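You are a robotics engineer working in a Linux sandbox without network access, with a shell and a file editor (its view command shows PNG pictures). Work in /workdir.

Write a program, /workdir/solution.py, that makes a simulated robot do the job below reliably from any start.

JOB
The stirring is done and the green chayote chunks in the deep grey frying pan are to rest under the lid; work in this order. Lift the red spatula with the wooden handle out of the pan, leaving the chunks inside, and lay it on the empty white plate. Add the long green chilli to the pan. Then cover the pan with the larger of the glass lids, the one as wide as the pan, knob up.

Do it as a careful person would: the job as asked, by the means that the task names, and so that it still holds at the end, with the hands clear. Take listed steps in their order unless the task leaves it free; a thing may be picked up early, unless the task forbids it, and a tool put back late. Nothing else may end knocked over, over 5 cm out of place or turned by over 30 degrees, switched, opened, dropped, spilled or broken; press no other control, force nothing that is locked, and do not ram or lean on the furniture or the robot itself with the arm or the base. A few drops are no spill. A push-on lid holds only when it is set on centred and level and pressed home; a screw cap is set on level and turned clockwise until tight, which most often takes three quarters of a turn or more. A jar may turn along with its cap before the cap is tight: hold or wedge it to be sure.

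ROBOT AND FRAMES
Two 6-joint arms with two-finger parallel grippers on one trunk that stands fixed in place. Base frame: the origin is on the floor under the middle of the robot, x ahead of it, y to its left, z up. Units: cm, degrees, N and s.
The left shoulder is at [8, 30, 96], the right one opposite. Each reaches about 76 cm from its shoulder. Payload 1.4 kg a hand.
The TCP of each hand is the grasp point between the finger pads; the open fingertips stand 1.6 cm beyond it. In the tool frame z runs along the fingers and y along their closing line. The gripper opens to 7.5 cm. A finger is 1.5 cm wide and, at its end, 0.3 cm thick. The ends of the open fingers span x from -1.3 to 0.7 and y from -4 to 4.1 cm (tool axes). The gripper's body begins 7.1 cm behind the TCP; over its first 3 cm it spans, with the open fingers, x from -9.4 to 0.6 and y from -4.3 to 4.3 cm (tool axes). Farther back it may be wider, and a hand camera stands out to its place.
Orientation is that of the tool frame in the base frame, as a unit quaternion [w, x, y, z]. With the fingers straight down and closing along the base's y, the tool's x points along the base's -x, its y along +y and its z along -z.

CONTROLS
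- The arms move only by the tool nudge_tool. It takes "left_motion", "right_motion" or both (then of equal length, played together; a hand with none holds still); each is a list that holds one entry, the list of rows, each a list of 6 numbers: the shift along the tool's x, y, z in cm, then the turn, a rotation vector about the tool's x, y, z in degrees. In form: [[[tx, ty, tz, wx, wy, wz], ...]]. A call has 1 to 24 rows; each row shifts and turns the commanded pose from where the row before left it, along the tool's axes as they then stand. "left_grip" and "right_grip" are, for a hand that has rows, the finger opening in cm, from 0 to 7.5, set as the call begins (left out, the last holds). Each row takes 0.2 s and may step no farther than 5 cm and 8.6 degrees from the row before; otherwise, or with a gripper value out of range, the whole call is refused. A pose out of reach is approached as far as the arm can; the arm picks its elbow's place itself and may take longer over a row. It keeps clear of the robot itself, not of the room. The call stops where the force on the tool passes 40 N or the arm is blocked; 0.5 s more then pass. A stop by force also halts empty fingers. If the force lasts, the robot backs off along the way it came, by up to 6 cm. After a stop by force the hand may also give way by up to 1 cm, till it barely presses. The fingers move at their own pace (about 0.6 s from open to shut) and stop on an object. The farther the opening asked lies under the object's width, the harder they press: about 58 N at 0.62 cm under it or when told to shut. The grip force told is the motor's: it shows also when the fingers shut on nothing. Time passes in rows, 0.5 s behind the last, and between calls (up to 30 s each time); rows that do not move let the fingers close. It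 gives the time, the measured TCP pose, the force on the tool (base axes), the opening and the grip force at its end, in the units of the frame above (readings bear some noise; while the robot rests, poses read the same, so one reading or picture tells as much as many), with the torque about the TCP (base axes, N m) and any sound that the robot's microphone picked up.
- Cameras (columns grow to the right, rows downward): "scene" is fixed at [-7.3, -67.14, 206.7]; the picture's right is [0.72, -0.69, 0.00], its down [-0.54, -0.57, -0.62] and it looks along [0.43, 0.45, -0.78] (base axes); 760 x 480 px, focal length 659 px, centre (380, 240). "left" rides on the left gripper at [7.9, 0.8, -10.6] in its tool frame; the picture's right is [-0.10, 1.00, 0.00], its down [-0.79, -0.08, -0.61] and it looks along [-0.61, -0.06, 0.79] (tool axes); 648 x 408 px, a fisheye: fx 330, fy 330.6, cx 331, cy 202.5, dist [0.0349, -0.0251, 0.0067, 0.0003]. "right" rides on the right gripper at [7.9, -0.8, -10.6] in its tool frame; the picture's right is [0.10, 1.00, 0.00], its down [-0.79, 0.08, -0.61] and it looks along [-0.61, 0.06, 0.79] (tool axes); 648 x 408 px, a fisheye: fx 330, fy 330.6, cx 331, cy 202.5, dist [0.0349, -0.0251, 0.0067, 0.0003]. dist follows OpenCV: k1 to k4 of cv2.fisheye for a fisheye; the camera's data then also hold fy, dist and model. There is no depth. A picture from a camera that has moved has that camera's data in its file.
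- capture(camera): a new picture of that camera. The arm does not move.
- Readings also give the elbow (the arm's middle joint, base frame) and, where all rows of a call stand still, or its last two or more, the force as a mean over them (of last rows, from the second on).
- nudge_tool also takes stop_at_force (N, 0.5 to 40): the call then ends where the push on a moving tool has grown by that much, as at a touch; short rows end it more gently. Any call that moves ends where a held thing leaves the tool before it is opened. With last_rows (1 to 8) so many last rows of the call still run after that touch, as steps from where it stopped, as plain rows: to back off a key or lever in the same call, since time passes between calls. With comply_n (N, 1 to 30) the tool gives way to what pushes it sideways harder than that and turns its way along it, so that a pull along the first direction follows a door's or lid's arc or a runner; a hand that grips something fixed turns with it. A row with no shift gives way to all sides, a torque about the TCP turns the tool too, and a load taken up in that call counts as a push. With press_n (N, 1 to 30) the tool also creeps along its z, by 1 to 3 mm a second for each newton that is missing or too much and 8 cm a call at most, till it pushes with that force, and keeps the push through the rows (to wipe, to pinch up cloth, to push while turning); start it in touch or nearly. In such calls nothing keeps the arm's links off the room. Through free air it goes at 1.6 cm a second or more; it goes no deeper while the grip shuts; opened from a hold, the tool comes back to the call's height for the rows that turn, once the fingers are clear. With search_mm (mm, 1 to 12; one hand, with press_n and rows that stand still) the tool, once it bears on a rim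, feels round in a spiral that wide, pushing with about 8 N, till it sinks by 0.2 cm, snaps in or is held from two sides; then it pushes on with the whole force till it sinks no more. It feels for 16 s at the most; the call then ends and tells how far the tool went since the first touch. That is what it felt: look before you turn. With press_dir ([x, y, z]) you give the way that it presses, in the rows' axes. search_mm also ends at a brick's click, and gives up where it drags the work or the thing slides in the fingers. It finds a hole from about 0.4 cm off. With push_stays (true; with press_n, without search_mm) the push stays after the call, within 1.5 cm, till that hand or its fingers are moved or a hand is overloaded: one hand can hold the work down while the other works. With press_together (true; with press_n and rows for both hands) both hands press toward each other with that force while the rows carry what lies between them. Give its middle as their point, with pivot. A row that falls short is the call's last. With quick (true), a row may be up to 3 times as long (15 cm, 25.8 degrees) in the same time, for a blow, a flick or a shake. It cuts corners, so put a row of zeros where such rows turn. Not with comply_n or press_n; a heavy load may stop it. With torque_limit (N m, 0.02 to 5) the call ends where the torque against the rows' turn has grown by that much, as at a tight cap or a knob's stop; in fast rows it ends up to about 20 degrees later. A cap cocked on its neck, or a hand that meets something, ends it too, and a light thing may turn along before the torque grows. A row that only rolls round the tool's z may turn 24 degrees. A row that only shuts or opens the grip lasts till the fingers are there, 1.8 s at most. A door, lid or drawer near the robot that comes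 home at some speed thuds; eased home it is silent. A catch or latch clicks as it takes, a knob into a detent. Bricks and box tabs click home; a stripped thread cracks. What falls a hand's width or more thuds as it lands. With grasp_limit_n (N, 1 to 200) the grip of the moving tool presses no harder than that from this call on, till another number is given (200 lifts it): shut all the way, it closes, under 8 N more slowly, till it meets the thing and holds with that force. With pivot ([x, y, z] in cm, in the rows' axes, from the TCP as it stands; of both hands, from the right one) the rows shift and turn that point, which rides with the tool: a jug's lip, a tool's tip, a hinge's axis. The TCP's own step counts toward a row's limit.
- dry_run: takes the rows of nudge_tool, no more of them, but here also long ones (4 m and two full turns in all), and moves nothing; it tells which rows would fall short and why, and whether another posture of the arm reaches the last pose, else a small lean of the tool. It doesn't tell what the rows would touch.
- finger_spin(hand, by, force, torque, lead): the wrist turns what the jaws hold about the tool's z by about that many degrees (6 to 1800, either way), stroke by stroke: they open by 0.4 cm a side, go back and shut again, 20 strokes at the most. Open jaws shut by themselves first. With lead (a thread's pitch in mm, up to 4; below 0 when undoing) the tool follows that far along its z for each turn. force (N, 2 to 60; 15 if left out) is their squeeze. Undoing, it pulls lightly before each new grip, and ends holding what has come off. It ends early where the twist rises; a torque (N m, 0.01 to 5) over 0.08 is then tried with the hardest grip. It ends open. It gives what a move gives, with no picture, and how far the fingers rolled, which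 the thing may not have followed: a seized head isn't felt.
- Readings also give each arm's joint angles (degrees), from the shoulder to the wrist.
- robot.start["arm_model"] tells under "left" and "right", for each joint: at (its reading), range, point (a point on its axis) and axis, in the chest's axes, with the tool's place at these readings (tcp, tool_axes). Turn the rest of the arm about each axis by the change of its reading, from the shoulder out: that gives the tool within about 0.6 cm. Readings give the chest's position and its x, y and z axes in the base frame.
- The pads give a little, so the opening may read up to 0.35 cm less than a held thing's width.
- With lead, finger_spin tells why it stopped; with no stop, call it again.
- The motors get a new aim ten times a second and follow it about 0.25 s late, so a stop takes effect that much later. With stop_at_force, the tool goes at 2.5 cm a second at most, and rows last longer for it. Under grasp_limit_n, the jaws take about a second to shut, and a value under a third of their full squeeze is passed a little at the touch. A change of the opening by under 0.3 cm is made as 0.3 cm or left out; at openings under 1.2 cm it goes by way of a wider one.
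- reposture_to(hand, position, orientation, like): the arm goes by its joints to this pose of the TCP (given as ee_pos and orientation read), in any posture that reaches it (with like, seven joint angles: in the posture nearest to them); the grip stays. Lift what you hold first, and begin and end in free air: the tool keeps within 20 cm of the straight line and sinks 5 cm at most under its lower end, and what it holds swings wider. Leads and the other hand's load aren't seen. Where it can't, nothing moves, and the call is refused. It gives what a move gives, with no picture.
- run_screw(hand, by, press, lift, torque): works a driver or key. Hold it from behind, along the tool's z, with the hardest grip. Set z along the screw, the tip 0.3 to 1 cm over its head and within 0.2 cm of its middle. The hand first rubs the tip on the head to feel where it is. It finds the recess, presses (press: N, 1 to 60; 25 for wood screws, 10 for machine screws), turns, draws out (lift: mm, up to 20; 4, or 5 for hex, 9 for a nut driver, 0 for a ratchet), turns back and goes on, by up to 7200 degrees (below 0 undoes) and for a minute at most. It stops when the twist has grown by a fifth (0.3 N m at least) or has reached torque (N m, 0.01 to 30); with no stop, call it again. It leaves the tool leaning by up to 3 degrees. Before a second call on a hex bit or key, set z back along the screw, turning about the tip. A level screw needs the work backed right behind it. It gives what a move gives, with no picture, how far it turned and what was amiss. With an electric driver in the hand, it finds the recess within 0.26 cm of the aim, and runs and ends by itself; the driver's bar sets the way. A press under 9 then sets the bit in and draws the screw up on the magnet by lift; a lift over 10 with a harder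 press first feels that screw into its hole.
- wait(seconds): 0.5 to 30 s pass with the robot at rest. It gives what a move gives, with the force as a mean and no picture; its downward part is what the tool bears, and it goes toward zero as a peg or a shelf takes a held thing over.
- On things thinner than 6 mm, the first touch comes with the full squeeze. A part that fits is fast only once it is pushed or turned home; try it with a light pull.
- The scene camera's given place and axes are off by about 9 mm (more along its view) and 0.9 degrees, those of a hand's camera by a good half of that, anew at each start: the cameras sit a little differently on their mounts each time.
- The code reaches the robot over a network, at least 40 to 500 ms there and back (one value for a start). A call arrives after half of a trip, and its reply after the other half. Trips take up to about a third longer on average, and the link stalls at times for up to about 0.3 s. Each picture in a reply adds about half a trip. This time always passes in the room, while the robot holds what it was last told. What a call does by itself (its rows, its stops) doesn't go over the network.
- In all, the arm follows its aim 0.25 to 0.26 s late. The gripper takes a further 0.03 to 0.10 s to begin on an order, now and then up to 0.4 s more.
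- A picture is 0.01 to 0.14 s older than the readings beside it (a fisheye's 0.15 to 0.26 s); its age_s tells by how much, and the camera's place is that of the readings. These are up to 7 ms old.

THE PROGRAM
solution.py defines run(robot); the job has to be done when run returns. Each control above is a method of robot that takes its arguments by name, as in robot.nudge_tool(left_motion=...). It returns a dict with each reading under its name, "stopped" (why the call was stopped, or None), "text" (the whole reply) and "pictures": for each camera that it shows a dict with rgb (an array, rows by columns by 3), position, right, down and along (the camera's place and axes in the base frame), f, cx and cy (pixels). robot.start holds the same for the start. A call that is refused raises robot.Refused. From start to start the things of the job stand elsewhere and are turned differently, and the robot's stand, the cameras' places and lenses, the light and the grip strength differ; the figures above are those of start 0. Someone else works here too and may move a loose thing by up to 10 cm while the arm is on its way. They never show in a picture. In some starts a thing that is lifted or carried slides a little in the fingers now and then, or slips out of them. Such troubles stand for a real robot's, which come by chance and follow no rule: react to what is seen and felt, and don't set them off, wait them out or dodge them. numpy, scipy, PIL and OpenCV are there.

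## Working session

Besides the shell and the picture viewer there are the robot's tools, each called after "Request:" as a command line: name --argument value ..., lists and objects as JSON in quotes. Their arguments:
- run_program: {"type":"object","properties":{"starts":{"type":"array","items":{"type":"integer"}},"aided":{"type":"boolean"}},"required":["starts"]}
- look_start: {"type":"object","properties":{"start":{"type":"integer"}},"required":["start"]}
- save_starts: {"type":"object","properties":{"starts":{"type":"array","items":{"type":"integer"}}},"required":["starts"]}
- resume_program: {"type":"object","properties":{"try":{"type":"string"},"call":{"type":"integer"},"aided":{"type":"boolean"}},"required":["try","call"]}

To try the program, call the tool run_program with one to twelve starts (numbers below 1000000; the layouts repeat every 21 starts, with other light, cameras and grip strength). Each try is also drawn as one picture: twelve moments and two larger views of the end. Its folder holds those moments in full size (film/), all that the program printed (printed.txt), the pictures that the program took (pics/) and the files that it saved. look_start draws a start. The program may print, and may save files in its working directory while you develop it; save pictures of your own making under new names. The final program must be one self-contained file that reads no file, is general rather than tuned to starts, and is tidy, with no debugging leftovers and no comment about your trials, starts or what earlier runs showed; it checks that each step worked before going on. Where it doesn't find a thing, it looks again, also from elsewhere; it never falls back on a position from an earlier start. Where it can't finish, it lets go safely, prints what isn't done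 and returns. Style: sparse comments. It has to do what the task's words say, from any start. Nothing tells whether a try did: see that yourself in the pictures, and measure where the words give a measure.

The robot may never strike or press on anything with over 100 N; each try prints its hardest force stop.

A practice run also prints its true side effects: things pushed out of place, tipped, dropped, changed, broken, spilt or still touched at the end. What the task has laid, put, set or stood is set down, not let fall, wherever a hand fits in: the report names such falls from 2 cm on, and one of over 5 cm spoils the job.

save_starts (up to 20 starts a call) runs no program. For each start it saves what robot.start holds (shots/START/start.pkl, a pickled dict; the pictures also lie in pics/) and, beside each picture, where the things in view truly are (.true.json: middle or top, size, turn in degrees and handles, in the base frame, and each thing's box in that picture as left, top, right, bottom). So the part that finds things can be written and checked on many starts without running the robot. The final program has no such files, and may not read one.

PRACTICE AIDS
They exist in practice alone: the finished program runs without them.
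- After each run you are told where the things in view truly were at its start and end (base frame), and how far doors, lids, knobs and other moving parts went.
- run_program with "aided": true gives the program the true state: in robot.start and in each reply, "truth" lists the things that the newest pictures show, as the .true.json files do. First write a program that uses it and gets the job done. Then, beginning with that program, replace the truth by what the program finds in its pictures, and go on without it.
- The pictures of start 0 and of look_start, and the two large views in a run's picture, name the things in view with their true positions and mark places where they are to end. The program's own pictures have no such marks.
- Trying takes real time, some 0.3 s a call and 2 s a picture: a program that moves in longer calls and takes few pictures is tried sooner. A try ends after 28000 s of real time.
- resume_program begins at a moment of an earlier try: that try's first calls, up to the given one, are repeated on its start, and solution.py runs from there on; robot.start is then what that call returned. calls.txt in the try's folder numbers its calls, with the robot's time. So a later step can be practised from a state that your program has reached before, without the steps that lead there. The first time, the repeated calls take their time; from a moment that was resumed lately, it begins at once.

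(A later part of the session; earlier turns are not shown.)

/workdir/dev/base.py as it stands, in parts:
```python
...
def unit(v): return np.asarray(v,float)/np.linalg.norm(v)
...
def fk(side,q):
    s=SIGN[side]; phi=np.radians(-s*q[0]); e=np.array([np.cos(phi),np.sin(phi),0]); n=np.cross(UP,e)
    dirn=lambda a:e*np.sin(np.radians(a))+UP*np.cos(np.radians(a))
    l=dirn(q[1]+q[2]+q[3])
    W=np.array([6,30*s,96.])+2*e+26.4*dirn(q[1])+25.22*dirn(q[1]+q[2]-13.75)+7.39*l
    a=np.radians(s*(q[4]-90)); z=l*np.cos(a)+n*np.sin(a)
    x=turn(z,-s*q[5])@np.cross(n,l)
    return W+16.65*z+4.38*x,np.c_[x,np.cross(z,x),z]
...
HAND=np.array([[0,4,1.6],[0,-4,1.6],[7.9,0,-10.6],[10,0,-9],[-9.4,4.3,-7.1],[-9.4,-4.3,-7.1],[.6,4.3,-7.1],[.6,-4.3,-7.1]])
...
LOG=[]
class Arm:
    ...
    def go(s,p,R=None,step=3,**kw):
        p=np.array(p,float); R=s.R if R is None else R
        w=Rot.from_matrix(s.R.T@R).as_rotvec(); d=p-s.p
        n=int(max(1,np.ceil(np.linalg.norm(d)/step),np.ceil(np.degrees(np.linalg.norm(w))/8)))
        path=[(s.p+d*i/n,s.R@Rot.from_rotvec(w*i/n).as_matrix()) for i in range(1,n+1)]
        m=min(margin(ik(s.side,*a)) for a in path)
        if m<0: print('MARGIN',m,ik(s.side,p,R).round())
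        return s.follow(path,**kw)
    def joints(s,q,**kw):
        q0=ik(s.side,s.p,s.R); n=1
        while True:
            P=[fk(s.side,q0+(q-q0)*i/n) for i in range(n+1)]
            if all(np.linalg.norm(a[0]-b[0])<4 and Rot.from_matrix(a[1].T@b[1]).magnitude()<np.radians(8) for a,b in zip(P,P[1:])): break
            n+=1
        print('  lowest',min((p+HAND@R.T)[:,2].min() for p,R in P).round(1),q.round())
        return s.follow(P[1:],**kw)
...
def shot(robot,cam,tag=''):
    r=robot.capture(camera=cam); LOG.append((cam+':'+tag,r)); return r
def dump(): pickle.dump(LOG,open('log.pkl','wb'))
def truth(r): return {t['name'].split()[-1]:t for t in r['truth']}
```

Request:
run_program --starts '[0,3,16]' --aided true

```text
start 0: the program ran to its end; ended at 64 s after 50 calls; force stops 0; side effects: none; picture: runs/004_start0/film.png
truly, at the start (base frame, cm): red silicone spatula middle [52.9, 10.3, 97.0], turned -90.0 degrees; side plate middle [52.6, -35.6, 91.0], turned 30.0 degrees; chilli middle [50.0, -12.0, 91.1], turned 0.0 degrees; deep frying pan middle [60.7, 12.4, 95.1], turned 35.0 degrees; glass pan lid middle [54.0, 40.0, 93.7], turned -90.0 degrees; chayote chunk middle [48.0, 16.4, 92.1], turned 172.0 degrees; chayote chunk middle [46.9, 14.1, 92.3], turned 171.0 degrees; chayote chunk middle [45.5, 11.8, 91.9], turned 171.0 degrees; chayote chunk middle [42.7, 9.2, 92.0], turned 171.0 degrees; chayote chunk middle [44.1, 9.9, 92.1], turned 172.0 degrees; chayote chunk middle [52.1, 17.9, 92.0], turned 171.0 degrees; chayote chunk middle [50.2, 15.1, 92.4], turned 171.0 degrees; chayote chunk middle [46.8, 9.7, 91.8], turned 171.0 degrees; chayote chunk middle [42.3, 6.4, 92.0], turned 174.0 degrees; chayote chunk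 middle [48.8, 11.1, 92.2], turned 171.0 degrees; chayote chunk middle [45.7, 7.8, 92.1], turned 174.0 degrees
truly, at the end (base frame, cm): red silicone spatula middle [52.9, 10.3, 97.0], turned -90.0 degrees; side plate middle [52.6, -35.6, 91.0], turned 30.0 degrees; chilli middle [50.0, -12.0, 91.1], turned 0.0 degrees; deep frying pan middle [60.7, 12.4, 95.1], turned 35.0 degrees; glass pan lid middle [54.0, 40.0, 93.7], turned -90.0 degrees; chayote chunk middle [48.0, 16.4, 92.1], turned 172.0 degrees; chayote chunk middle [46.9, 14.1, 92.3], turned 171.0 degrees; chayote chunk middle [52.1, 17.9, 92.0], turned 171.0 degrees; chayote chunk middle [45.5, 11.8, 91.9], turned 171.0 degrees; chayote chunk middle [50.2, 15.1, 92.4], turned 171.0 degrees; chayote chunk middle [44.1, 9.9, 92.1], turned 172.0 degrees; chayote chunk middle [42.7, 9.2, 92.0], turned 171.0 degrees; chayote chunk middle [48.8, 11.1, 92.2], turned 171.0 degrees; chayote chunk middle [46.8, 9.7, 91.8], turned 171.0 degrees; chayote chunk middle [54.3, 16.9, 91.9], turned 172.0 degrees; chayote chunk middle [42.3, 6.4, 92.0], turned 174.0 degrees
 0.2 -0.1 -0.2] F [-7.7, -4.9, -4.7] T [0.0, -0.09, -0.07] gap 7.5 0.0  
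r 45.0 to [ 50.4   4.2 106.6] err [ 0.19 -0.01  0.04] [ 0.  -0.2 -0. ] F [0.9, 1.7, 1.6] T [-0.01, -0.01, 0.0] gap 7.5 0.1  
r 46.0 to [ 50.3   4.2 106.6] err [-0.02 -0.1  -0.86] [-0.9  1.   0.1] F [-2.4, -1.1, -1.7] T [0.02, -0.05, -0.06] gap 7.5 0.1  
r 46.9 to [ 50.1   4.1 105.8] err [ 0.04  0.01 -0.11] [-0.   0.2  0. ] F [8.2, 5.5, 4.3] T [-0.08, 0.04, 0.0] gap 7.5 0.1  
r 47.7 to [ 50.    4.1 105.6] err [ 0.02  0.01 -0.13] [-0.1  0.1  0.1] F [9.7, 7.2, 5.6] T [-0.09, 0.08, 0.06] gap 7.5 0.0  
r 48.6 to [ 50.    4.4 105.5] err [-0.07 -0.09 -0.07] [ 0.   0.2 -0.1] F [0.6, -0.3, -0.8] T [-0.02, 0.02, 0.04] gap 7.5 0.1  
r 49.5 to [ 49.9   4.5 105.4] err [-0.01 -0.04  0.33] [ 0.3 -0.4  0.1] F [-2.5, -1.4, -2.3] T [0.0, -0.01, 0.02] gap 7.5 0.0  
r 50.3 to [ 49.9   4.6 105.8] err [-0.03  0.02  0.49] [ 0.5 -0.5  0.1] F [-7.3, -6.7, -6.1] T [0.03, -0.06, 0.03] gap 7.5 0.1  
r 51.2 to [ 49.9   4.4 106.3] err [0.02 0.17 0.03] [0. 0. 0.] F [-2.0, -2.0, -2.0] T [0.01, -0.08, 0.04] gap 7.5 0.1  
r 52.0 to [ 49.9   4.4 106.3] err [ 0.04  0.04 -0.15] [-0.2  0.1 -0.1] F [3.6, 2.2, 2.1] T [-0.04, 0.02, 0.0] gap 7.5 0.0  
r 52.9 to [ 49.9   4.2 106.1] err [-0.02  0.07 -0.34] [-0.2  0.5 -0.1] F [5.9, 5.3, 3.9] T [-0.03, 0.03, -0.05] gap 7.5 0.0  
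r 53.7 to [ 49.9   4.1 105.8] err [-0.12  0.05 -0.19] [-0.3  0.2 -0.1] F [5.1, 5.3, 2.5] T [-0.02, 0.08, -0.04] gap 7.5 0.0  
r 54.6 to [ 49.8   4.2 105.8] err [ 0.01  0.   -0.15] [ 0.1  0.1 -0. ] F [-2.3, -1.2, -1.8] T [0.03, -0.02, -0.03] gap 7.5 0.0  
r 55.4 to [ 49.8   4.2 105.9] err [0.04 0.02 0.27] [ 0.2 -0.4  0.1] F [-5.6, -2.2, -5.2] T [0.09, -0.04, -0.03] gap 7.5 0.0  
r 56.3 to [ 49.8   4.2 106.3] err [-0.02 -0.02  0.49] [ 0.4 -0.5  0. ] F [-9.6, -6.2, -5.7] T [0.08, -0.07, -0.04] gap 7.5 0.1  
r 57.1 to [ 49.8   4.2 106.6] err [0.01 0.   0.24] [ 0.   0.  -0.1] F [-2.2, -1.2, -2.0] T [0.04, -0.01, -0.08] gap 7.5 0.1  
r 58.0 to [ 49.8   4.2 106.7] err [-0.04 -0.05 -0.28] [-0.4  0.4 -0.1] F [2.0, 3.0, 2.1] T [0.02, 0.04, -0.01] gap 7.5 0.0  
r 58.9 to [ 49.8   4.1 106.2] err [ 0.01 -0.02 -0.2 ] [-0.2  0.3  0. ] F [3.6, 3.5, 1.7] T [-0.03, 0.06, -0.03] gap 7.5 0.0  
r 59.8 to [ 49.8   4.1 105.8] err [ 0.    0.02 -0.28] [-0.2  0.2 -0.1] F [4.5, 4.3, 2.7] T [-0.08, 0.06, -0.02] gap 7.5 0.1  
  lowest 102.5 [ 0 -5 75 80 90  0]
r 63.4 to [ 34.9 -30.  113.3] err [ 0.72 -0.02 -0.12] [ 0.8 -0.9  0.7] F [1.1, 0.0, 2.1] T [0.01, -0.09, 0.03] gap 7.5 0.2

start 3: the program ran to its end; ended at 73 s after 50 calls; force stops 0; side effects: none; picture: runs/004_start3/film.png
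truly, at the start (base frame, cm): red silicone spatula middle [57.9, 0.3, 97.0], turned -90.0 degrees; side plate middle [57.1, -40.2, 91.0], turned 37.0 degrees; chilli middle [55.0, -22.0, 91.1], turned 0.0 degrees; deep frying pan middle [65.7, 2.4, 95.1], turned 35.0 degrees; glass pan lid middle [59.0, 30.0, 93.7], turned -90.0 degrees; chayote chunk middle [53.0, 6.4, 92.1], turned 172.0 degrees; chayote chunk middle [57.1, 7.9, 92.0], turned 171.0 degrees; chayote chunk middle [62.1, -12.5, 92.4], turned 173.0 degrees; chayote chunk middle [51.9, 4.1, 92.3], turned 171.0 degrees; chayote chunk middle [55.5, -5.4, 91.9], turned 171.0 degrees; chayote chunk middle [55.2, 5.1, 92.4], turned 171.0 degrees; chayote chunk middle [63.0, -11.9, 92.3], turned 173.0 degrees; chayote chunk middle [50.5, 1.8, 91.9], turned 171.0 degrees; chayote chunk middle [59.3, 6.9, 91.9], turned 172.0 degrees; chayote chunk middle [63.0, -9.4, 92.0], turned 170.0 degrees; chayote chunk middle [53.8, 1.1, 92.2], turned 171.0 degrees
truly, at the end (base frame, cm): red silicone spatula middle [57.9, 0.3, 97.0], turned -90.0 degrees; side plate middle [57.1, -40.2, 91.0], turned 37.0 degrees; chilli middle [55.0, -22.0, 91.1], turned 0.0 degrees; deep frying pan middle [65.7, 2.4, 95.1], turned 35.0 degrees; glass pan lid middle [59.0, 30.0, 93.7], turned -90.0 degrees; chayote chunk middle [51.9, -11.6, 92.1], turned 172.0 degrees; chayote chunk middle [48.2, -7.8, 92.4], turned 173.0 degrees; chayote chunk middle [56.7, -12.8, 92.2], turned 170.0 degrees; chayote chunk middle [54.0, -8.9, 91.7], turned 173.0 degrees; chayote chunk middle [53.0, 6.4, 92.1], turned 172.0 degrees; chayote chunk middle [53.3, -7.0, 91.7], turned 171.0 degrees; chayote chunk middle [50.8, -4.8, 91.7],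 turned 172.0 degrees; chayote chunk middle [56.8, -9.7, 91.8], turned 172.0 degrees; chayote chunk middle [51.9, 4.1, 92.3], turned 171.0 degrees; chayote chunk middle [57.1, 7.9, 92.0], turned 171.0 degrees; chayote chunk middle [58.5, -8.1, 93.7], turned 77.0 degrees
 [0.07 0.03 0.07] [ 0.  -0.2 -0. ] F [-5.7, -2.6, -3.7] T [-0.03, -0.06, 0.01] gap 7.51 0.1  
r 50.7 to [ 55.2  -5.8 106.5] err [ 0.17 -0.05 -0.15] [-0.   0.2 -0. ] F [2.2, 0.9, 2.4] T [-0.03, -0.04, -0.03] gap 7.51 0.0  
r 51.9 to [ 55.2  -5.9 106.3] err [-0.05 -0.04 -0.65] [-0.3  0.7  0.1] F [10.9, 4.2, 6.0] T [-0.09, 0.07, -0.02] gap 7.51 0.0  
r 52.9 to [ 54.9  -5.9 105.7] err [ 0.09  0.03 -0.2 ] [-0.1  0.2  0.1] F [6.1, 2.9, 2.5] T [-0.06, 0.05, -0.02] gap 7.51 0.1  
r 54.0 to [ 54.8  -5.9 105.5] err [ 0.01 -0.06 -0.02] [0. 0. 0.] F [8.7, 3.1, 4.0] T [-0.07, 0.07, -0.01] gap 7.51 0.1  
r 55.0 to [ 54.8  -5.8 105.4] err [-0.05 -0.09 -0.03] [0.1 0.2 0. ] F [2.9, 0.9, 1.3] T [-0.02, 0.04, 0.04] gap 7.51 0.1  
r 56.1 to [ 54.8  -5.6 105.4] err [-0.08 -0.04  0.01] [0. 0. 0.] F [4.0, 0.9, 0.7] T [-0.03, 0.08, 0.07] gap 7.51 0.1  
r 57.1 to [ 54.7  -5.5 105.4] err [-0.08  0.08  0.15] [0.2 0.1 0.2] F [-3.7, -1.4, -3.3] T [0.0, 0.03, 0.05] gap 7.51 0.2  
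r 58.2 to [ 54.6  -5.6 105.6] err [0.04 0.13 0.04] [ 0.  -0.2 -0. ] F [2.4, 0.0, 0.5] T [-0.01, 0.02, 0.02] gap 7.51 0.0  
r 59.3 to [ 54.7  -5.7 105.6] err [ 0.05  0.08 -0.03] [ 0.   0.  -0.2] F [2.7, 1.7, 1.0] T [-0.05, 0.05, -0.02] gap 7.51 0.0  
r 60.4 to [ 54.7  -5.8 105.6] err [ 0.01  0.09 -0.01] [-0.  -0.1 -0.1] F [6.7, 3.2, 3.0] T [-0.05, 0.07, -0.03] gap 7.51 0.0  
r 61.4 to [ 54.7  -5.9 105.6] err [ 0.11 -0.03  0.01] [-0.1 -0.  -0.1] F [6.4, 3.2, 2.7] T [-0.02, 0.05, -0.06] gap 7.51 0.2  
r 62.5 to [ 54.8  -5.9 105.8] err [ 0.01 -0.02 -0.21] [0. 0. 0.] F [4.1, 0.8, 1.4] T [-0.01, 0.01, -0.08] gap 7.51 0.1  
r 63.6 to [ 54.8  -6.  105.8] err [-0.02 -0.02  0.02] [0. 0. 0.] F [-2.3, -0.6, -2.2] T [0.0, -0.05, -0.05] gap 7.51 0.1  
r 64.6 to [ 54.8  -6.  106. ] err [-0.02 -0.03  0.19] [ 0.1 -0.3  0. ] F [-3.0, -0.8, -4.2] T [0.01, 0.01, -0.02] gap 7.51 0.1  
r 65.7 to [ 54.8  -6.  106. ] err [ 0.04 -0.05  0.17] [0. 0. 0.] F [2.1, 1.6, 0.5] T [-0.03, 0.0, -0.09] gap 7.51 0.1  
r 66.7 to [ 54.8  -6.  106. ] err [-0.02  0.01 -0.06] [-0.2  0.  -0.1] F [4.5, 2.5, 2.9] T [-0.05, 0.06, -0.04] gap 7.51 0.0  
r 67.8 to [ 54.8  -6.  105.7] err [ 0.   -0.02 -0.1 ] [-0.   0.3  0.1] F [4.6, 2.4, 1.4] T [-0.04, 0.06, -0.05] gap 7.51 0.1  
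r 68.8 to [ 54.8  -6.1 105.4] err [-0.05 -0.01 -0.2 ] [-0.1  0.3 -0. ] F [6.1, 2.5, 2.0] T [-0.05, 0.07, -0.06] gap 7.51 0.0  
  lowest 102.2 [ 0 -5 75 80 90  0]
r 72.5 to [ 34.9 -30.  113.3] err [0.24 0.03 0.18] [ 0.8 -1.5  0.6] F [2.3, 0.9, 2.4] T [0.0, -0.07, 0.05] gap 7.51 0.0

start 16: the program ran to its end; ended at 70 s after 50 calls; force stops 0; side effects: none; picture: runs/004_start16/film.png
truly, at the start (base frame, cm): red silicone spatula middle [47.9, 5.3, 97.0], turned -90.0 degrees; side plate middle [47.3, -42.3, 91.0], turned 114.0 degrees; chilli middle [45.0, -17.0, 91.1], turned 0.0 degrees; deep frying pan middle [55.7, 7.4, 95.1], turned 35.0 degrees; glass pan lid middle [49.0, 35.0, 93.7], turned -90.0 degrees; chayote chunk middle [43.0, 11.4, 92.1], turned 172.0 degrees; chayote chunk middle [41.9, 9.1, 92.3], turned 171.0 degrees; chayote chunk middle [47.1, 12.9, 92.0], turned 171.0 degrees; chayote chunk middle [40.5, 6.8, 91.9], turned 171.0 degrees; chayote chunk middle [45.2, 10.1, 92.4], turned 171.0 degrees; chayote chunk middle [39.1, 4.9, 92.1], turned 172.0 degrees; chayote chunk middle [37.7, 4.2, 92.0], turned 171.0 degrees; chayote chunk middle [45.0, 7.2, 91.5], turned 171.0 degrees; chayote chunk middle [43.8, 6.1, 92.2], turned 171.0 degrees; chayote chunk middle [41.8, 4.7, 91.8], turned 171.0 degrees; chayote chunk middle [49.3, 11.9, 91.9], turned 172.0 degrees
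truly, at the end (base frame, cm): red silicone spatula middle [47.9, 5.3, 97.0], turned -90.0 degrees; side plate middle [47.3, -42.3, 91.0], turned 114.0 degrees; chilli middle [45.0, -17.0, 91.1], turned 0.0 degrees; deep frying pan middle [55.7, 7.4, 95.1], turned 35.0 degrees; glass pan lid middle [49.0, 35.0, 93.7], turned -90.0 degrees; chayote chunk middle [43.0, 11.4, 92.1], turned 172.0 degrees; chayote chunk middle [47.1, 12.9, 92.0], turned 171.0 degrees; chayote chunk middle [41.9, 9.1, 92.3], turned 171.0 degrees; chayote chunk middle [45.2, 10.1, 92.4], turned 171.0 degrees; chayote chunk middle [49.3, 11.9, 91.9], turned 172.0 degrees; chayote chunk middle [40.5, 6.8, 91.9], turned 171.0 degrees; chayote chunk middle [51.4, 12.1, 91.9], turned 170.0 degrees; chayote chunk middle [41.9, -6.6, 92.1], turned 172.0 degrees; chayote chunk middle [45.0, 7.2, 91.5], turned 171.0 degrees; chayote chunk middle [53.9, 12.2, 93.3], turned 172.0 degrees; chayote chunk middle [39.1, 4.9, 92.1], turned 172.0 degrees
.6  -0.9 106. ] err [-0.04  0.01  0.34] [ 0.3 -0.4 -0. ] F [-6.6, -3.2, -4.6] T [0.0, -0.07, -0.01] gap 7.5 0.1  
r 49.5 to [ 45.3  -0.9 106.3] err [0.15 0.06 0.05] [ 0.  -0.   0.1] F [2.4, 0.9, 1.9] T [-0.06, 0.01, 0.02] gap 7.5 0.0  
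r 50.5 to [ 45.3  -0.8 106.4] err [0.17 0.03 0.01] [0. 0. 0.] F [2.2, -0.1, -0.6] T [0.01, -0.05, -0.01] gap 7.5 0.1  
r 51.5 to [ 45.2  -0.8 106.4] err [ 0.11 -0.05 -0.19] [-0.1  0.3  0. ] F [5.8, 4.5, 3.5] T [-0.07, 0.0, -0.02] gap 7.5 0.0  
r 52.5 to [ 45.2  -0.9 106.2] err [ 0.01 -0.03 -0.24] [-0.2  0.3 -0. ] F [3.9, 2.0, 2.3] T [-0.02, 0.02, 0.06] gap 7.5 0.1  
r 53.4 to [ 45.2  -0.7 106. ] err [-0.07 -0.11  0.01] [0.  0.1 0.1] F [3.8, 1.7, 1.6] T [-0.06, -0.01, 0.05] gap 7.5 0.1  
r 54.4 to [ 45.1  -0.6 106. ] err [-0.12 -0.07 -0.03] [ 0.1  0.1 -0. ] F [-2.3, -2.3, -2.8] T [-0.01, 0.0, 0.07] gap 7.5 0.1  
r 55.4 to [ 45.   -0.5 106. ] err [-0.09 -0.02 -0.01] [0. 0. 0.] F [-0.6, -3.2, -2.6] T [0.01, 0.01, 0.08] gap 7.5 0.0  
r 56.4 to [ 44.9  -0.7 105.9] err [0.06 0.05 0.  ] [-0.  -0.  -0.2] F [-2.3, -1.5, -1.8] T [0.02, 0.01, -0.02] gap 7.5 0.1  
r 57.4 to [ 45.   -0.8 105.9] err [0.02 0.17 0.02] [ 0.1 -0.1 -0. ] F [5.8, 4.6, 3.0] T [-0.06, 0.05, 0.0] gap 7.5 0.1  
r 58.4 to [ 45.   -0.9 106. ] err [-0.04  0.11 -0.04] [-0.1  0.1 -0.1] F [2.1, 1.7, 1.9] T [-0.07, 0.05, -0.06] gap 7.5 0.0  
r 59.3 to [ 44.9  -1.  105.9] err [ 0.08 -0.02  0.08] [ 0.   0.  -0.1] F [3.9, 3.4, 2.8] T [0.0, 0.05, -0.08] gap 7.5 0.0  
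r 60.3 to [ 45.   -1.  106.2] err [ 0.01  0.   -0.2 ] [0. 0. 0.] F [1.1, 1.4, -1.1] T [0.03, -0.02, -0.03] gap 7.5 0.0  
r 61.3 to [ 45.   -1.  106.2] err [-0.05 -0.05 -0.19] [-0.2  0.2 -0. ] F [-1.9, 0.3, -2.0] T [0.04, -0.07, -0.07] gap 7.5 0.0  
r 62.3 to [ 45.   -1.  106.2] err [-0.05 -0.02 -0.05] [0. 0. 0.] F [-2.7, -0.5, -4.1] T [0.06, -0.05, -0.07] gap 7.5 0.1  
r 63.3 to [ 44.9  -1.1 106. ] err [0.01 0.   0.2 ] [ 0.  -0.2 -0. ] F [0.2, 2.1, 0.3] T [0.02, -0.01, -0.07] gap 7.5 0.0  
r 64.3 to [ 44.9  -1.1 106. ] err [0.05 0.04 0.25] [ 0.1 -0.1  0. ] F [3.3, 3.9, 2.1] T [-0.02, 0.03, -0.06] gap 7.5 0.0  
r 65.3 to [ 45.  -1. 106.] err [-0.04 -0.02 -0.08] [-0.1  0.1 -0. ] F [6.5, 4.2, 4.2] T [-0.02, 0.09, -0.03] gap 7.5 0.0  
r 66.2 to [ 44.9  -1.  105.7] err [ 0.   -0.04 -0.02] [-0.   0.1 -0.1] F [3.1, 3.8, 3.1] T [-0.05, 0.07, -0.06] gap 7.5 0.1  
  lowest 102.7 [ 0 -5 75 80 90  0]
r 69.8 to [ 34.9 -30.  113.3] err [ 0.28  0.13 -0.28] [ 0.5 -0.3  1.1] F [1.8, 0.8, 0.9] T [-0.01, -0.06, 0.06] gap 7.5 0.0
```

```bash
cd /workdir; head -40 runs/004_start0/printed.txt | grep -v "^view" | cut -c1-130; cat > dev/mont.py <<'EOF'
import sys,glob,cv2,numpy as np,os
def mont(files,out,cols=3,w=520):
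    ims=[]
    for f in files:
        im=cv2.imread(f) if isinstance(f,str) else f
        im=cv2.resize(im,(w,int(w*408/648)),interpolation=cv2.INTER_AREA)
        if isinstance(f,str): cv2.putText(im,os.path.basename(f)[:-4],(5,18),0,.6,(0,0,255),2)
        ims.append(im)
    while len(ims)%cols: ims.append(ims[0]*0)
    cv2.imwrite(out,np.vstack([np.hstack(ims[i:i+cols]) for i in range(0,len(ims),cols)]))
if __name__=='__main__':
    mont(sys.argv[3:],'/workdir/dev/z.png',int(sys.argv[1]),int(sys.argv[2]))
EOF
python3 dev/mont.py 3 560 $(ls runs/004_start0/pics/*.png | grep -v "000_" | tail -13 | head -12)
```

```text
l 1.6 to [ 30.6  30.  101. ] err [ 0.04  0.19 -0.2 ] [0.1 0.7 0.1] F [-2.9, -0.4, -3.4] T [0.02, -0.03, 0.03] gap 7.5 0.1  
  lowest 99.2 [ 0 -5 75 80 90  0]
l 3.2 to [ 34.9  30.  113.3] err [-0.3   0.04 -0.21] [ 0.1  0.2 -0.1] F [-2.4, -0.7, -4.1] T [-0.03, 0.0, 0.0] gap 7.5 0.0  
r 4.8 to [ 30.6 -29.9 101. ] err [-0.12 -0.02 -0.43] [0.1 0.6 0. ] F [-2.3, 0.2, -3.9] T [0.02, -0.05, -0.04] gap 7.5 0.1  
  lowest 98.9 [ 0 -5 75 80 90  0]
r 6.3 to [ 34.9 -30.  113.3] err [0.14 0.07 0.17] [-0.   0.3  0.1] F [-2.2, 0.3, -2.6] T [-0.02, 0.0, 0.02] gap 7.5 0.1  
  lowest 111.1 [   9.    2.   68.   79.  120. -113.]
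l 11.2 to [ 43.   35.8 120.3] err [-0.35 -0.04  0.32] [-0.6 -0.5  0.2] F [-1.7, 2.6, -3.2] T [-0.07, 0.01, -0.01] gap 7.5 0.0  
  lowest 110.4 [   9.   24.   57.   82.  122. -113.]
l 13.6 to [ 50.6  35.3 112. ] err [ 0.55 -0.31  0.5 ] [-0.2 -0.8 -0.4] F [-2.5, -0.2, -1.6] T [-0.05, 0.02, -0.01] gap 7.5 0.1  
  lowest 110.8 [  56.   12.   57.   84.  133. -108.]
l 17.1 to [ 38.6   7.4 122. ] err [ 0.02 -0.34 -0.88] [ 1.1  1.2 -0.2] F [0.7, -1.1, -1.0] T [-0.04, 0.07, -0.05] gap 7.5 0.0  
  lowest 111.6 [  51.   24.   59.   76.  131. -112.]
l 19.4 to [ 44.4   4.6 113.7] err [-0.03  0.69  0.95] [-1.  -1.2  0.7] F [-2.6, 3.7, -2.4] T [0.05, -0.03, 0.03] gap 7.5 0.0  
  lowest 109.7 [ 0 -5 75 80 90  0]
l 25.0 to [ 34.9  30.  113.3] err [ 0.59 -0.19 -0.13] [ 0.8  0.5 -0.6] F [2.2, -0.2, 2.8] T [0.07, 0.0, -0.01] gap 7.5 0.1  
  lowest 111.2 [  13.    5.   66.   83.  118. -113.]
r 29.9 to [ 43.6 -32.7 118.5] err [-0.25 -0.11  0.48] [ 0.3 -1.  -0.5] F [1.3, 0.3, 1.9] T [0.05, 0.0, -0.01] gap 7.5 0.0  
  lowest 106.0 [  38.   25.   59.   81.  114. -106.]
r 33.0 to [ 46.7 -11.6 108. ] err [-0.37 -0.54 -0.07] [-0.8  0.3  0.2] F [-3.3, -3.2, -3.9] T [-0.07, -0.01, 0.02] gap 7.5 0.0  
  lowest 106.0 [  46.   14.   51.   74.  107. -111.]
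r 35.6 to [ 42.9  -4.5 121.5] err [ 0.17  0.5  -0.58] [-0.4  0.4 -0.3] F [0.6, -0.8, -0.5] T [0.01, 0.01, -0.07] gap 7.5 0.1  
  lowest 110.6 [  48.   25.   54.   66.  109. -110.]
r 38.0 to [ 46.3   1.  113.6] err [-0.13 -0.16  0.99] [ 1.4 -0.8  0.5] F [0.5, 0.7, 2.2] T [-0.01, 0.08, 0.01] gap 7.5 0.1  
  lowest 103.7 [ 38.  36.  47.  55.  77. -56.]
r 41.4 to [ 50.    4.  106.7] err [-0.23  0.07 -0.16] [-0.9 -0.1  0. ] F [-2.2, -0.2, -1.3] T [-0.08, 0.0, 0.03] gap 7.5 0.0  
r 42.4 to [ 50.    4.1 106.5] err [-0.02  0.02 -0.09] [0. 0. 0.] F [-5.5, -3.9, -3.5] T [-0.02, 0.0, -0.01] gap 7.5 0.1  
r 43.3 to [ 50.2   4.1 106.4] err [0.13 0.13 0.16] [ 0.3 -0.2 -0. ] F [-5.3, -3.7, -3.7] T [-0.01, -0.06, -0.01] gap 7.5 0.0  
r 44.2 to [ 50.5   4.2 106.6] err [ 0.08  0.02 -0.04] [ 0.2 -0.1 -0.2] F [-7.7, -4.9, -4.7] T [0.0, -0.09, -0.07] gap 7.5 0.0  
r 45.0 to [ 50.4   4.2 106.6] err [ 0.19 -0.01  0.04] [ 0.  -0.2 -0. ] F [0.9, 1.7, 1.6] T [-0.01, -0.01, 0.0] gap 7.5 0.1  
r 46.0 to [ 50.3   4.2 106.6] err [-0.02 -0.1  -0.86] [-0.9  1.   0.1] F [-2.4, -1.1, -1.7] T [0.02, -0.05, -0.06] gap 7.5 0.1  
r 46.9 to [ 50.1   4.1 105.8] err [ 0.04  0.01 -0.11] [-0.   0.2  0. ] F [8.2, 5.5, 4.3] T [-0.08, 0.04, 0.0] gap 7.5 0.1  
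```

View /workdir/dev/z.png

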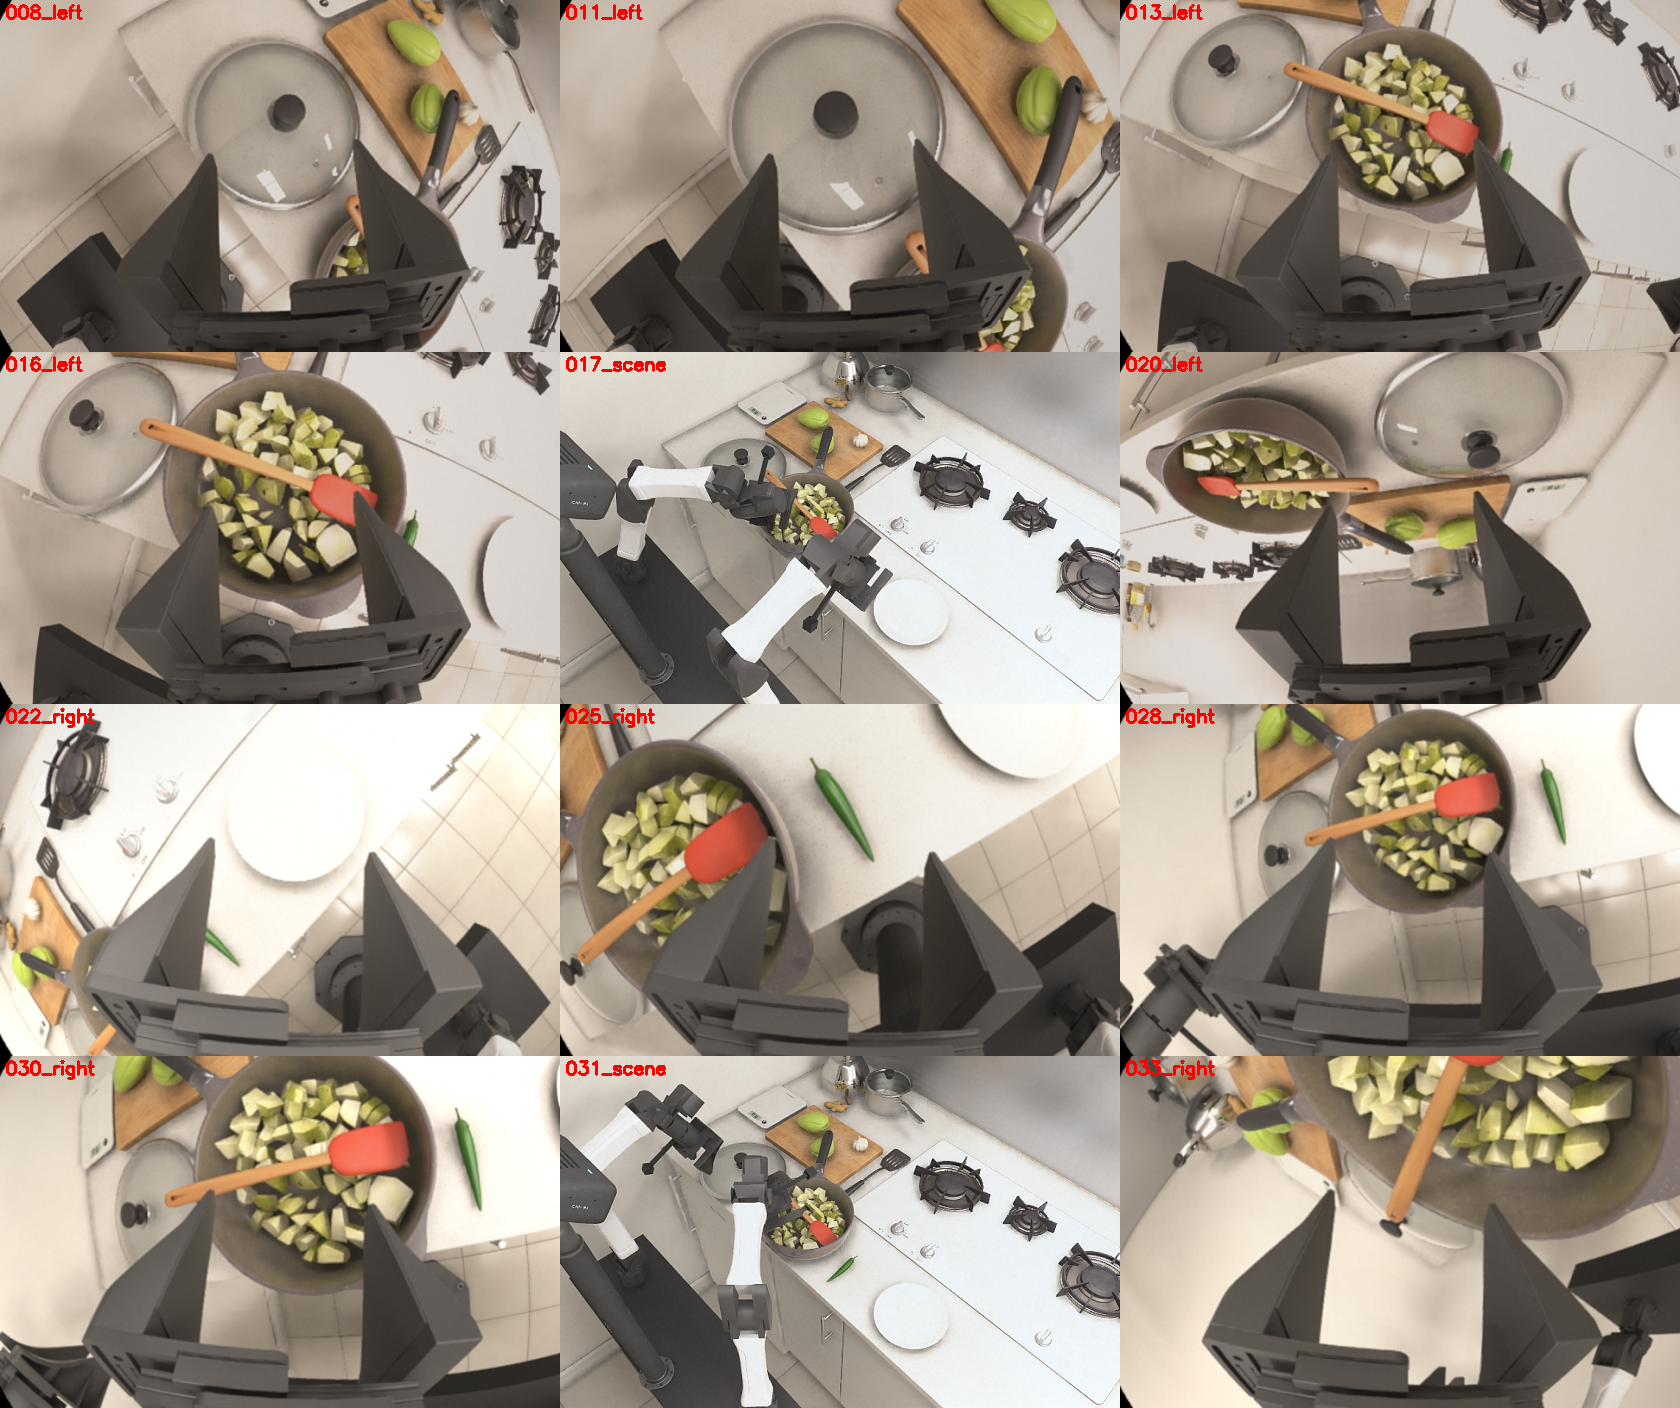

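```bash
cd /workdir; cat > dev/cam.py <<'EOF'
import numpy as np,cv2,pickle
from base import *
class View:
    def __init__(s,pic):
        s.rgb=pic['rgb']; s.c=np.array(pic['position'],float)
        s.A=Rot.from_matrix(np.c_[pic['right'],pic['down'],pic['along']]).as_matrix()
        s.f=np.array([pic['f'],pic.get('fy',pic['f'])]); s.o=np.array([pic['cx'],pic['cy']]); s.k=pic.get('dist')
    def project(s,P,c=None,A=None):
        X=(np.asarray(P,float)-(s.c if c is None else c))@(s.A if A is None else A)
        if s.k is None: return X[...,:2]/np.maximum(X[...,2:],1e-3)*s.f+s.o
        r=np.maximum(np.hypot(X[...,0],X[...,1]),1e-9); t=np.arctan2(r,X[...,2]); t2=t*t
        td=t*(1+t2*(s.k[0]+t2*(s.k[1]+t2*(s.k[2]+t2*s.k[3]))))
        return X[...,:2]*(td/r)[...,None]*s.f+s.o
def ring(c,r,n=90):
    a=np.linspace(0,2*np.pi,n,endpoint=False); return np.array(c)+r*np.c_[np.cos(a),np.sin(a),0*a]
def shots(run):
    out=[]
    for tag,r in pickle.load(open(f'/workdir/runs/{run}/log.pkl','rb')):
        if ':' in tag: out.append((tag,r,View(r['pictures'][tag.split(':')[0]])))
    return out
def start_truth(run):
    import json
    n=int(run.split('start')[1])%21
    T={t['name'].split()[-1]:np.array(t['centre']) for t in json.load(open(f'/workdir/shots/{n}/pics/000_scene.true.json'))['things']}
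    T['pan']=T['lid']+[-1,-33,0]; return T
EOF
cd dev; python3 -c "
from cam import *
from mont import mont
ims=[]
for run in ('004_start3','004_start16'):
  T=start_truth(run)
  for i,(tag,r,v) in enumerate(shots(run)):
    if i not in (2,3,6,7,9,12): continue
    im=v.rgb[:,:,::-1].copy()
    for c,R in (([*T['pan'][:2],98],14.3),([*T['lid'][:2],90.8],14.5),([*T['lid'][:2],97],2.2),([*T['plate'][:2],92],10)):
        for u in v.project(ring(c,R)): cv2.circle(im,tuple(int(x) for x in u),1,(255,0,0),-1)
    for u in v.project(T['spatula']+np.outer(np.linspace(-15.6,15.6,20),[0,.98,.19])): cv2.circle(im,tuple(int(x) for x in u),2,(255,0,0),-1)
    ims.append(im)
mont(ims,'z.png',3,560)
"
```

```text
(no output)
```

View /workdir/dev/z.png

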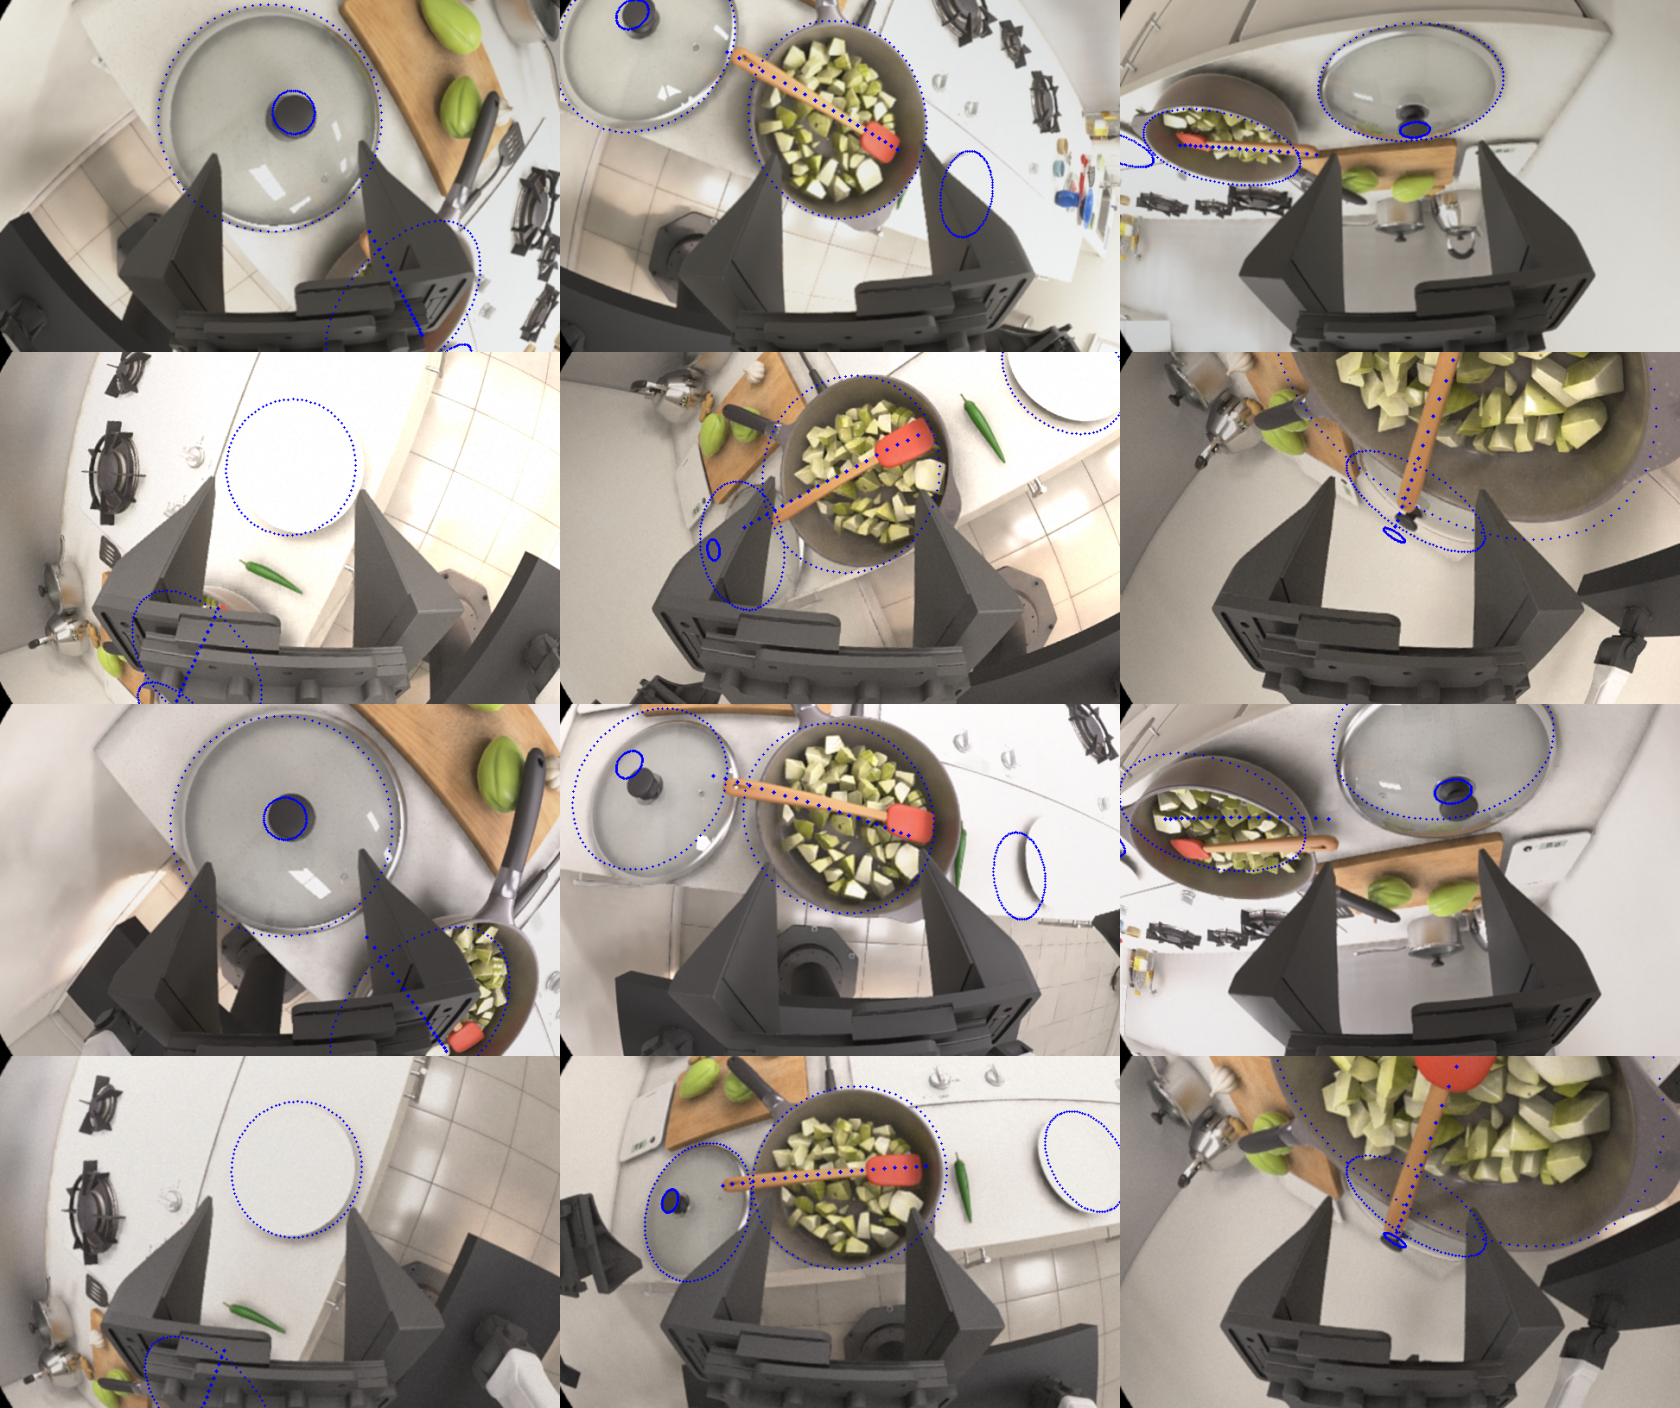

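```bash
cd /workdir; cat dev/base.py > solution.py; cat >> solution.py <<'EOF'
import sys
def run(robot):
    out=sys.stdout; sys.stdout=open('dbg.txt','w')
    LOG.append(('start',robot.start))
    T=truth(robot.start)
    lid=np.array(T['lid']['centre']); pan=lid+[-1,-33,3]
    L,R=Arm(robot,'left'),Arm(robot,'right')
    park=np.array([-10,-25,80,80,90,0])
    for a in (L,R):
        a.go([min(a.p[0],32),a.p[1],101])
        a.joints(park)
    shot(robot,'scene')
    rng=np.random.default_rng(1)
    for a in (L,R):
        qs=[]
        while len(qs)<22:
            q=rng.uniform([-20,-15,30,20,40,-114],[60,50,100,84,140,114])
            p,Rm=fk(a.side,q); c=p+Rm@[7.9,0,-10.6]; v=Rm@unit([-7.9,0,16.6])
            tg=pan+([0,10,0] if a is L else [0,-3,0])
            if (p+HAND@Rm.T)[:,2].min()<105 or v@unit(tg-c)<.96 or np.linalg.norm(tg-c)>45 or c[2]<110: continue
            qs.append(q)
        for q in sorted(qs,key=lambda q:q[5]):
            a.joints(q,hold=2); shot(robot,a.side)
        a.joints(np.array([0,-5,75,80,90,0]));a.joints(park)
    dump(); sys.stdout.close(); sys.stdout=out
EOF
```

```text
(no output)
```

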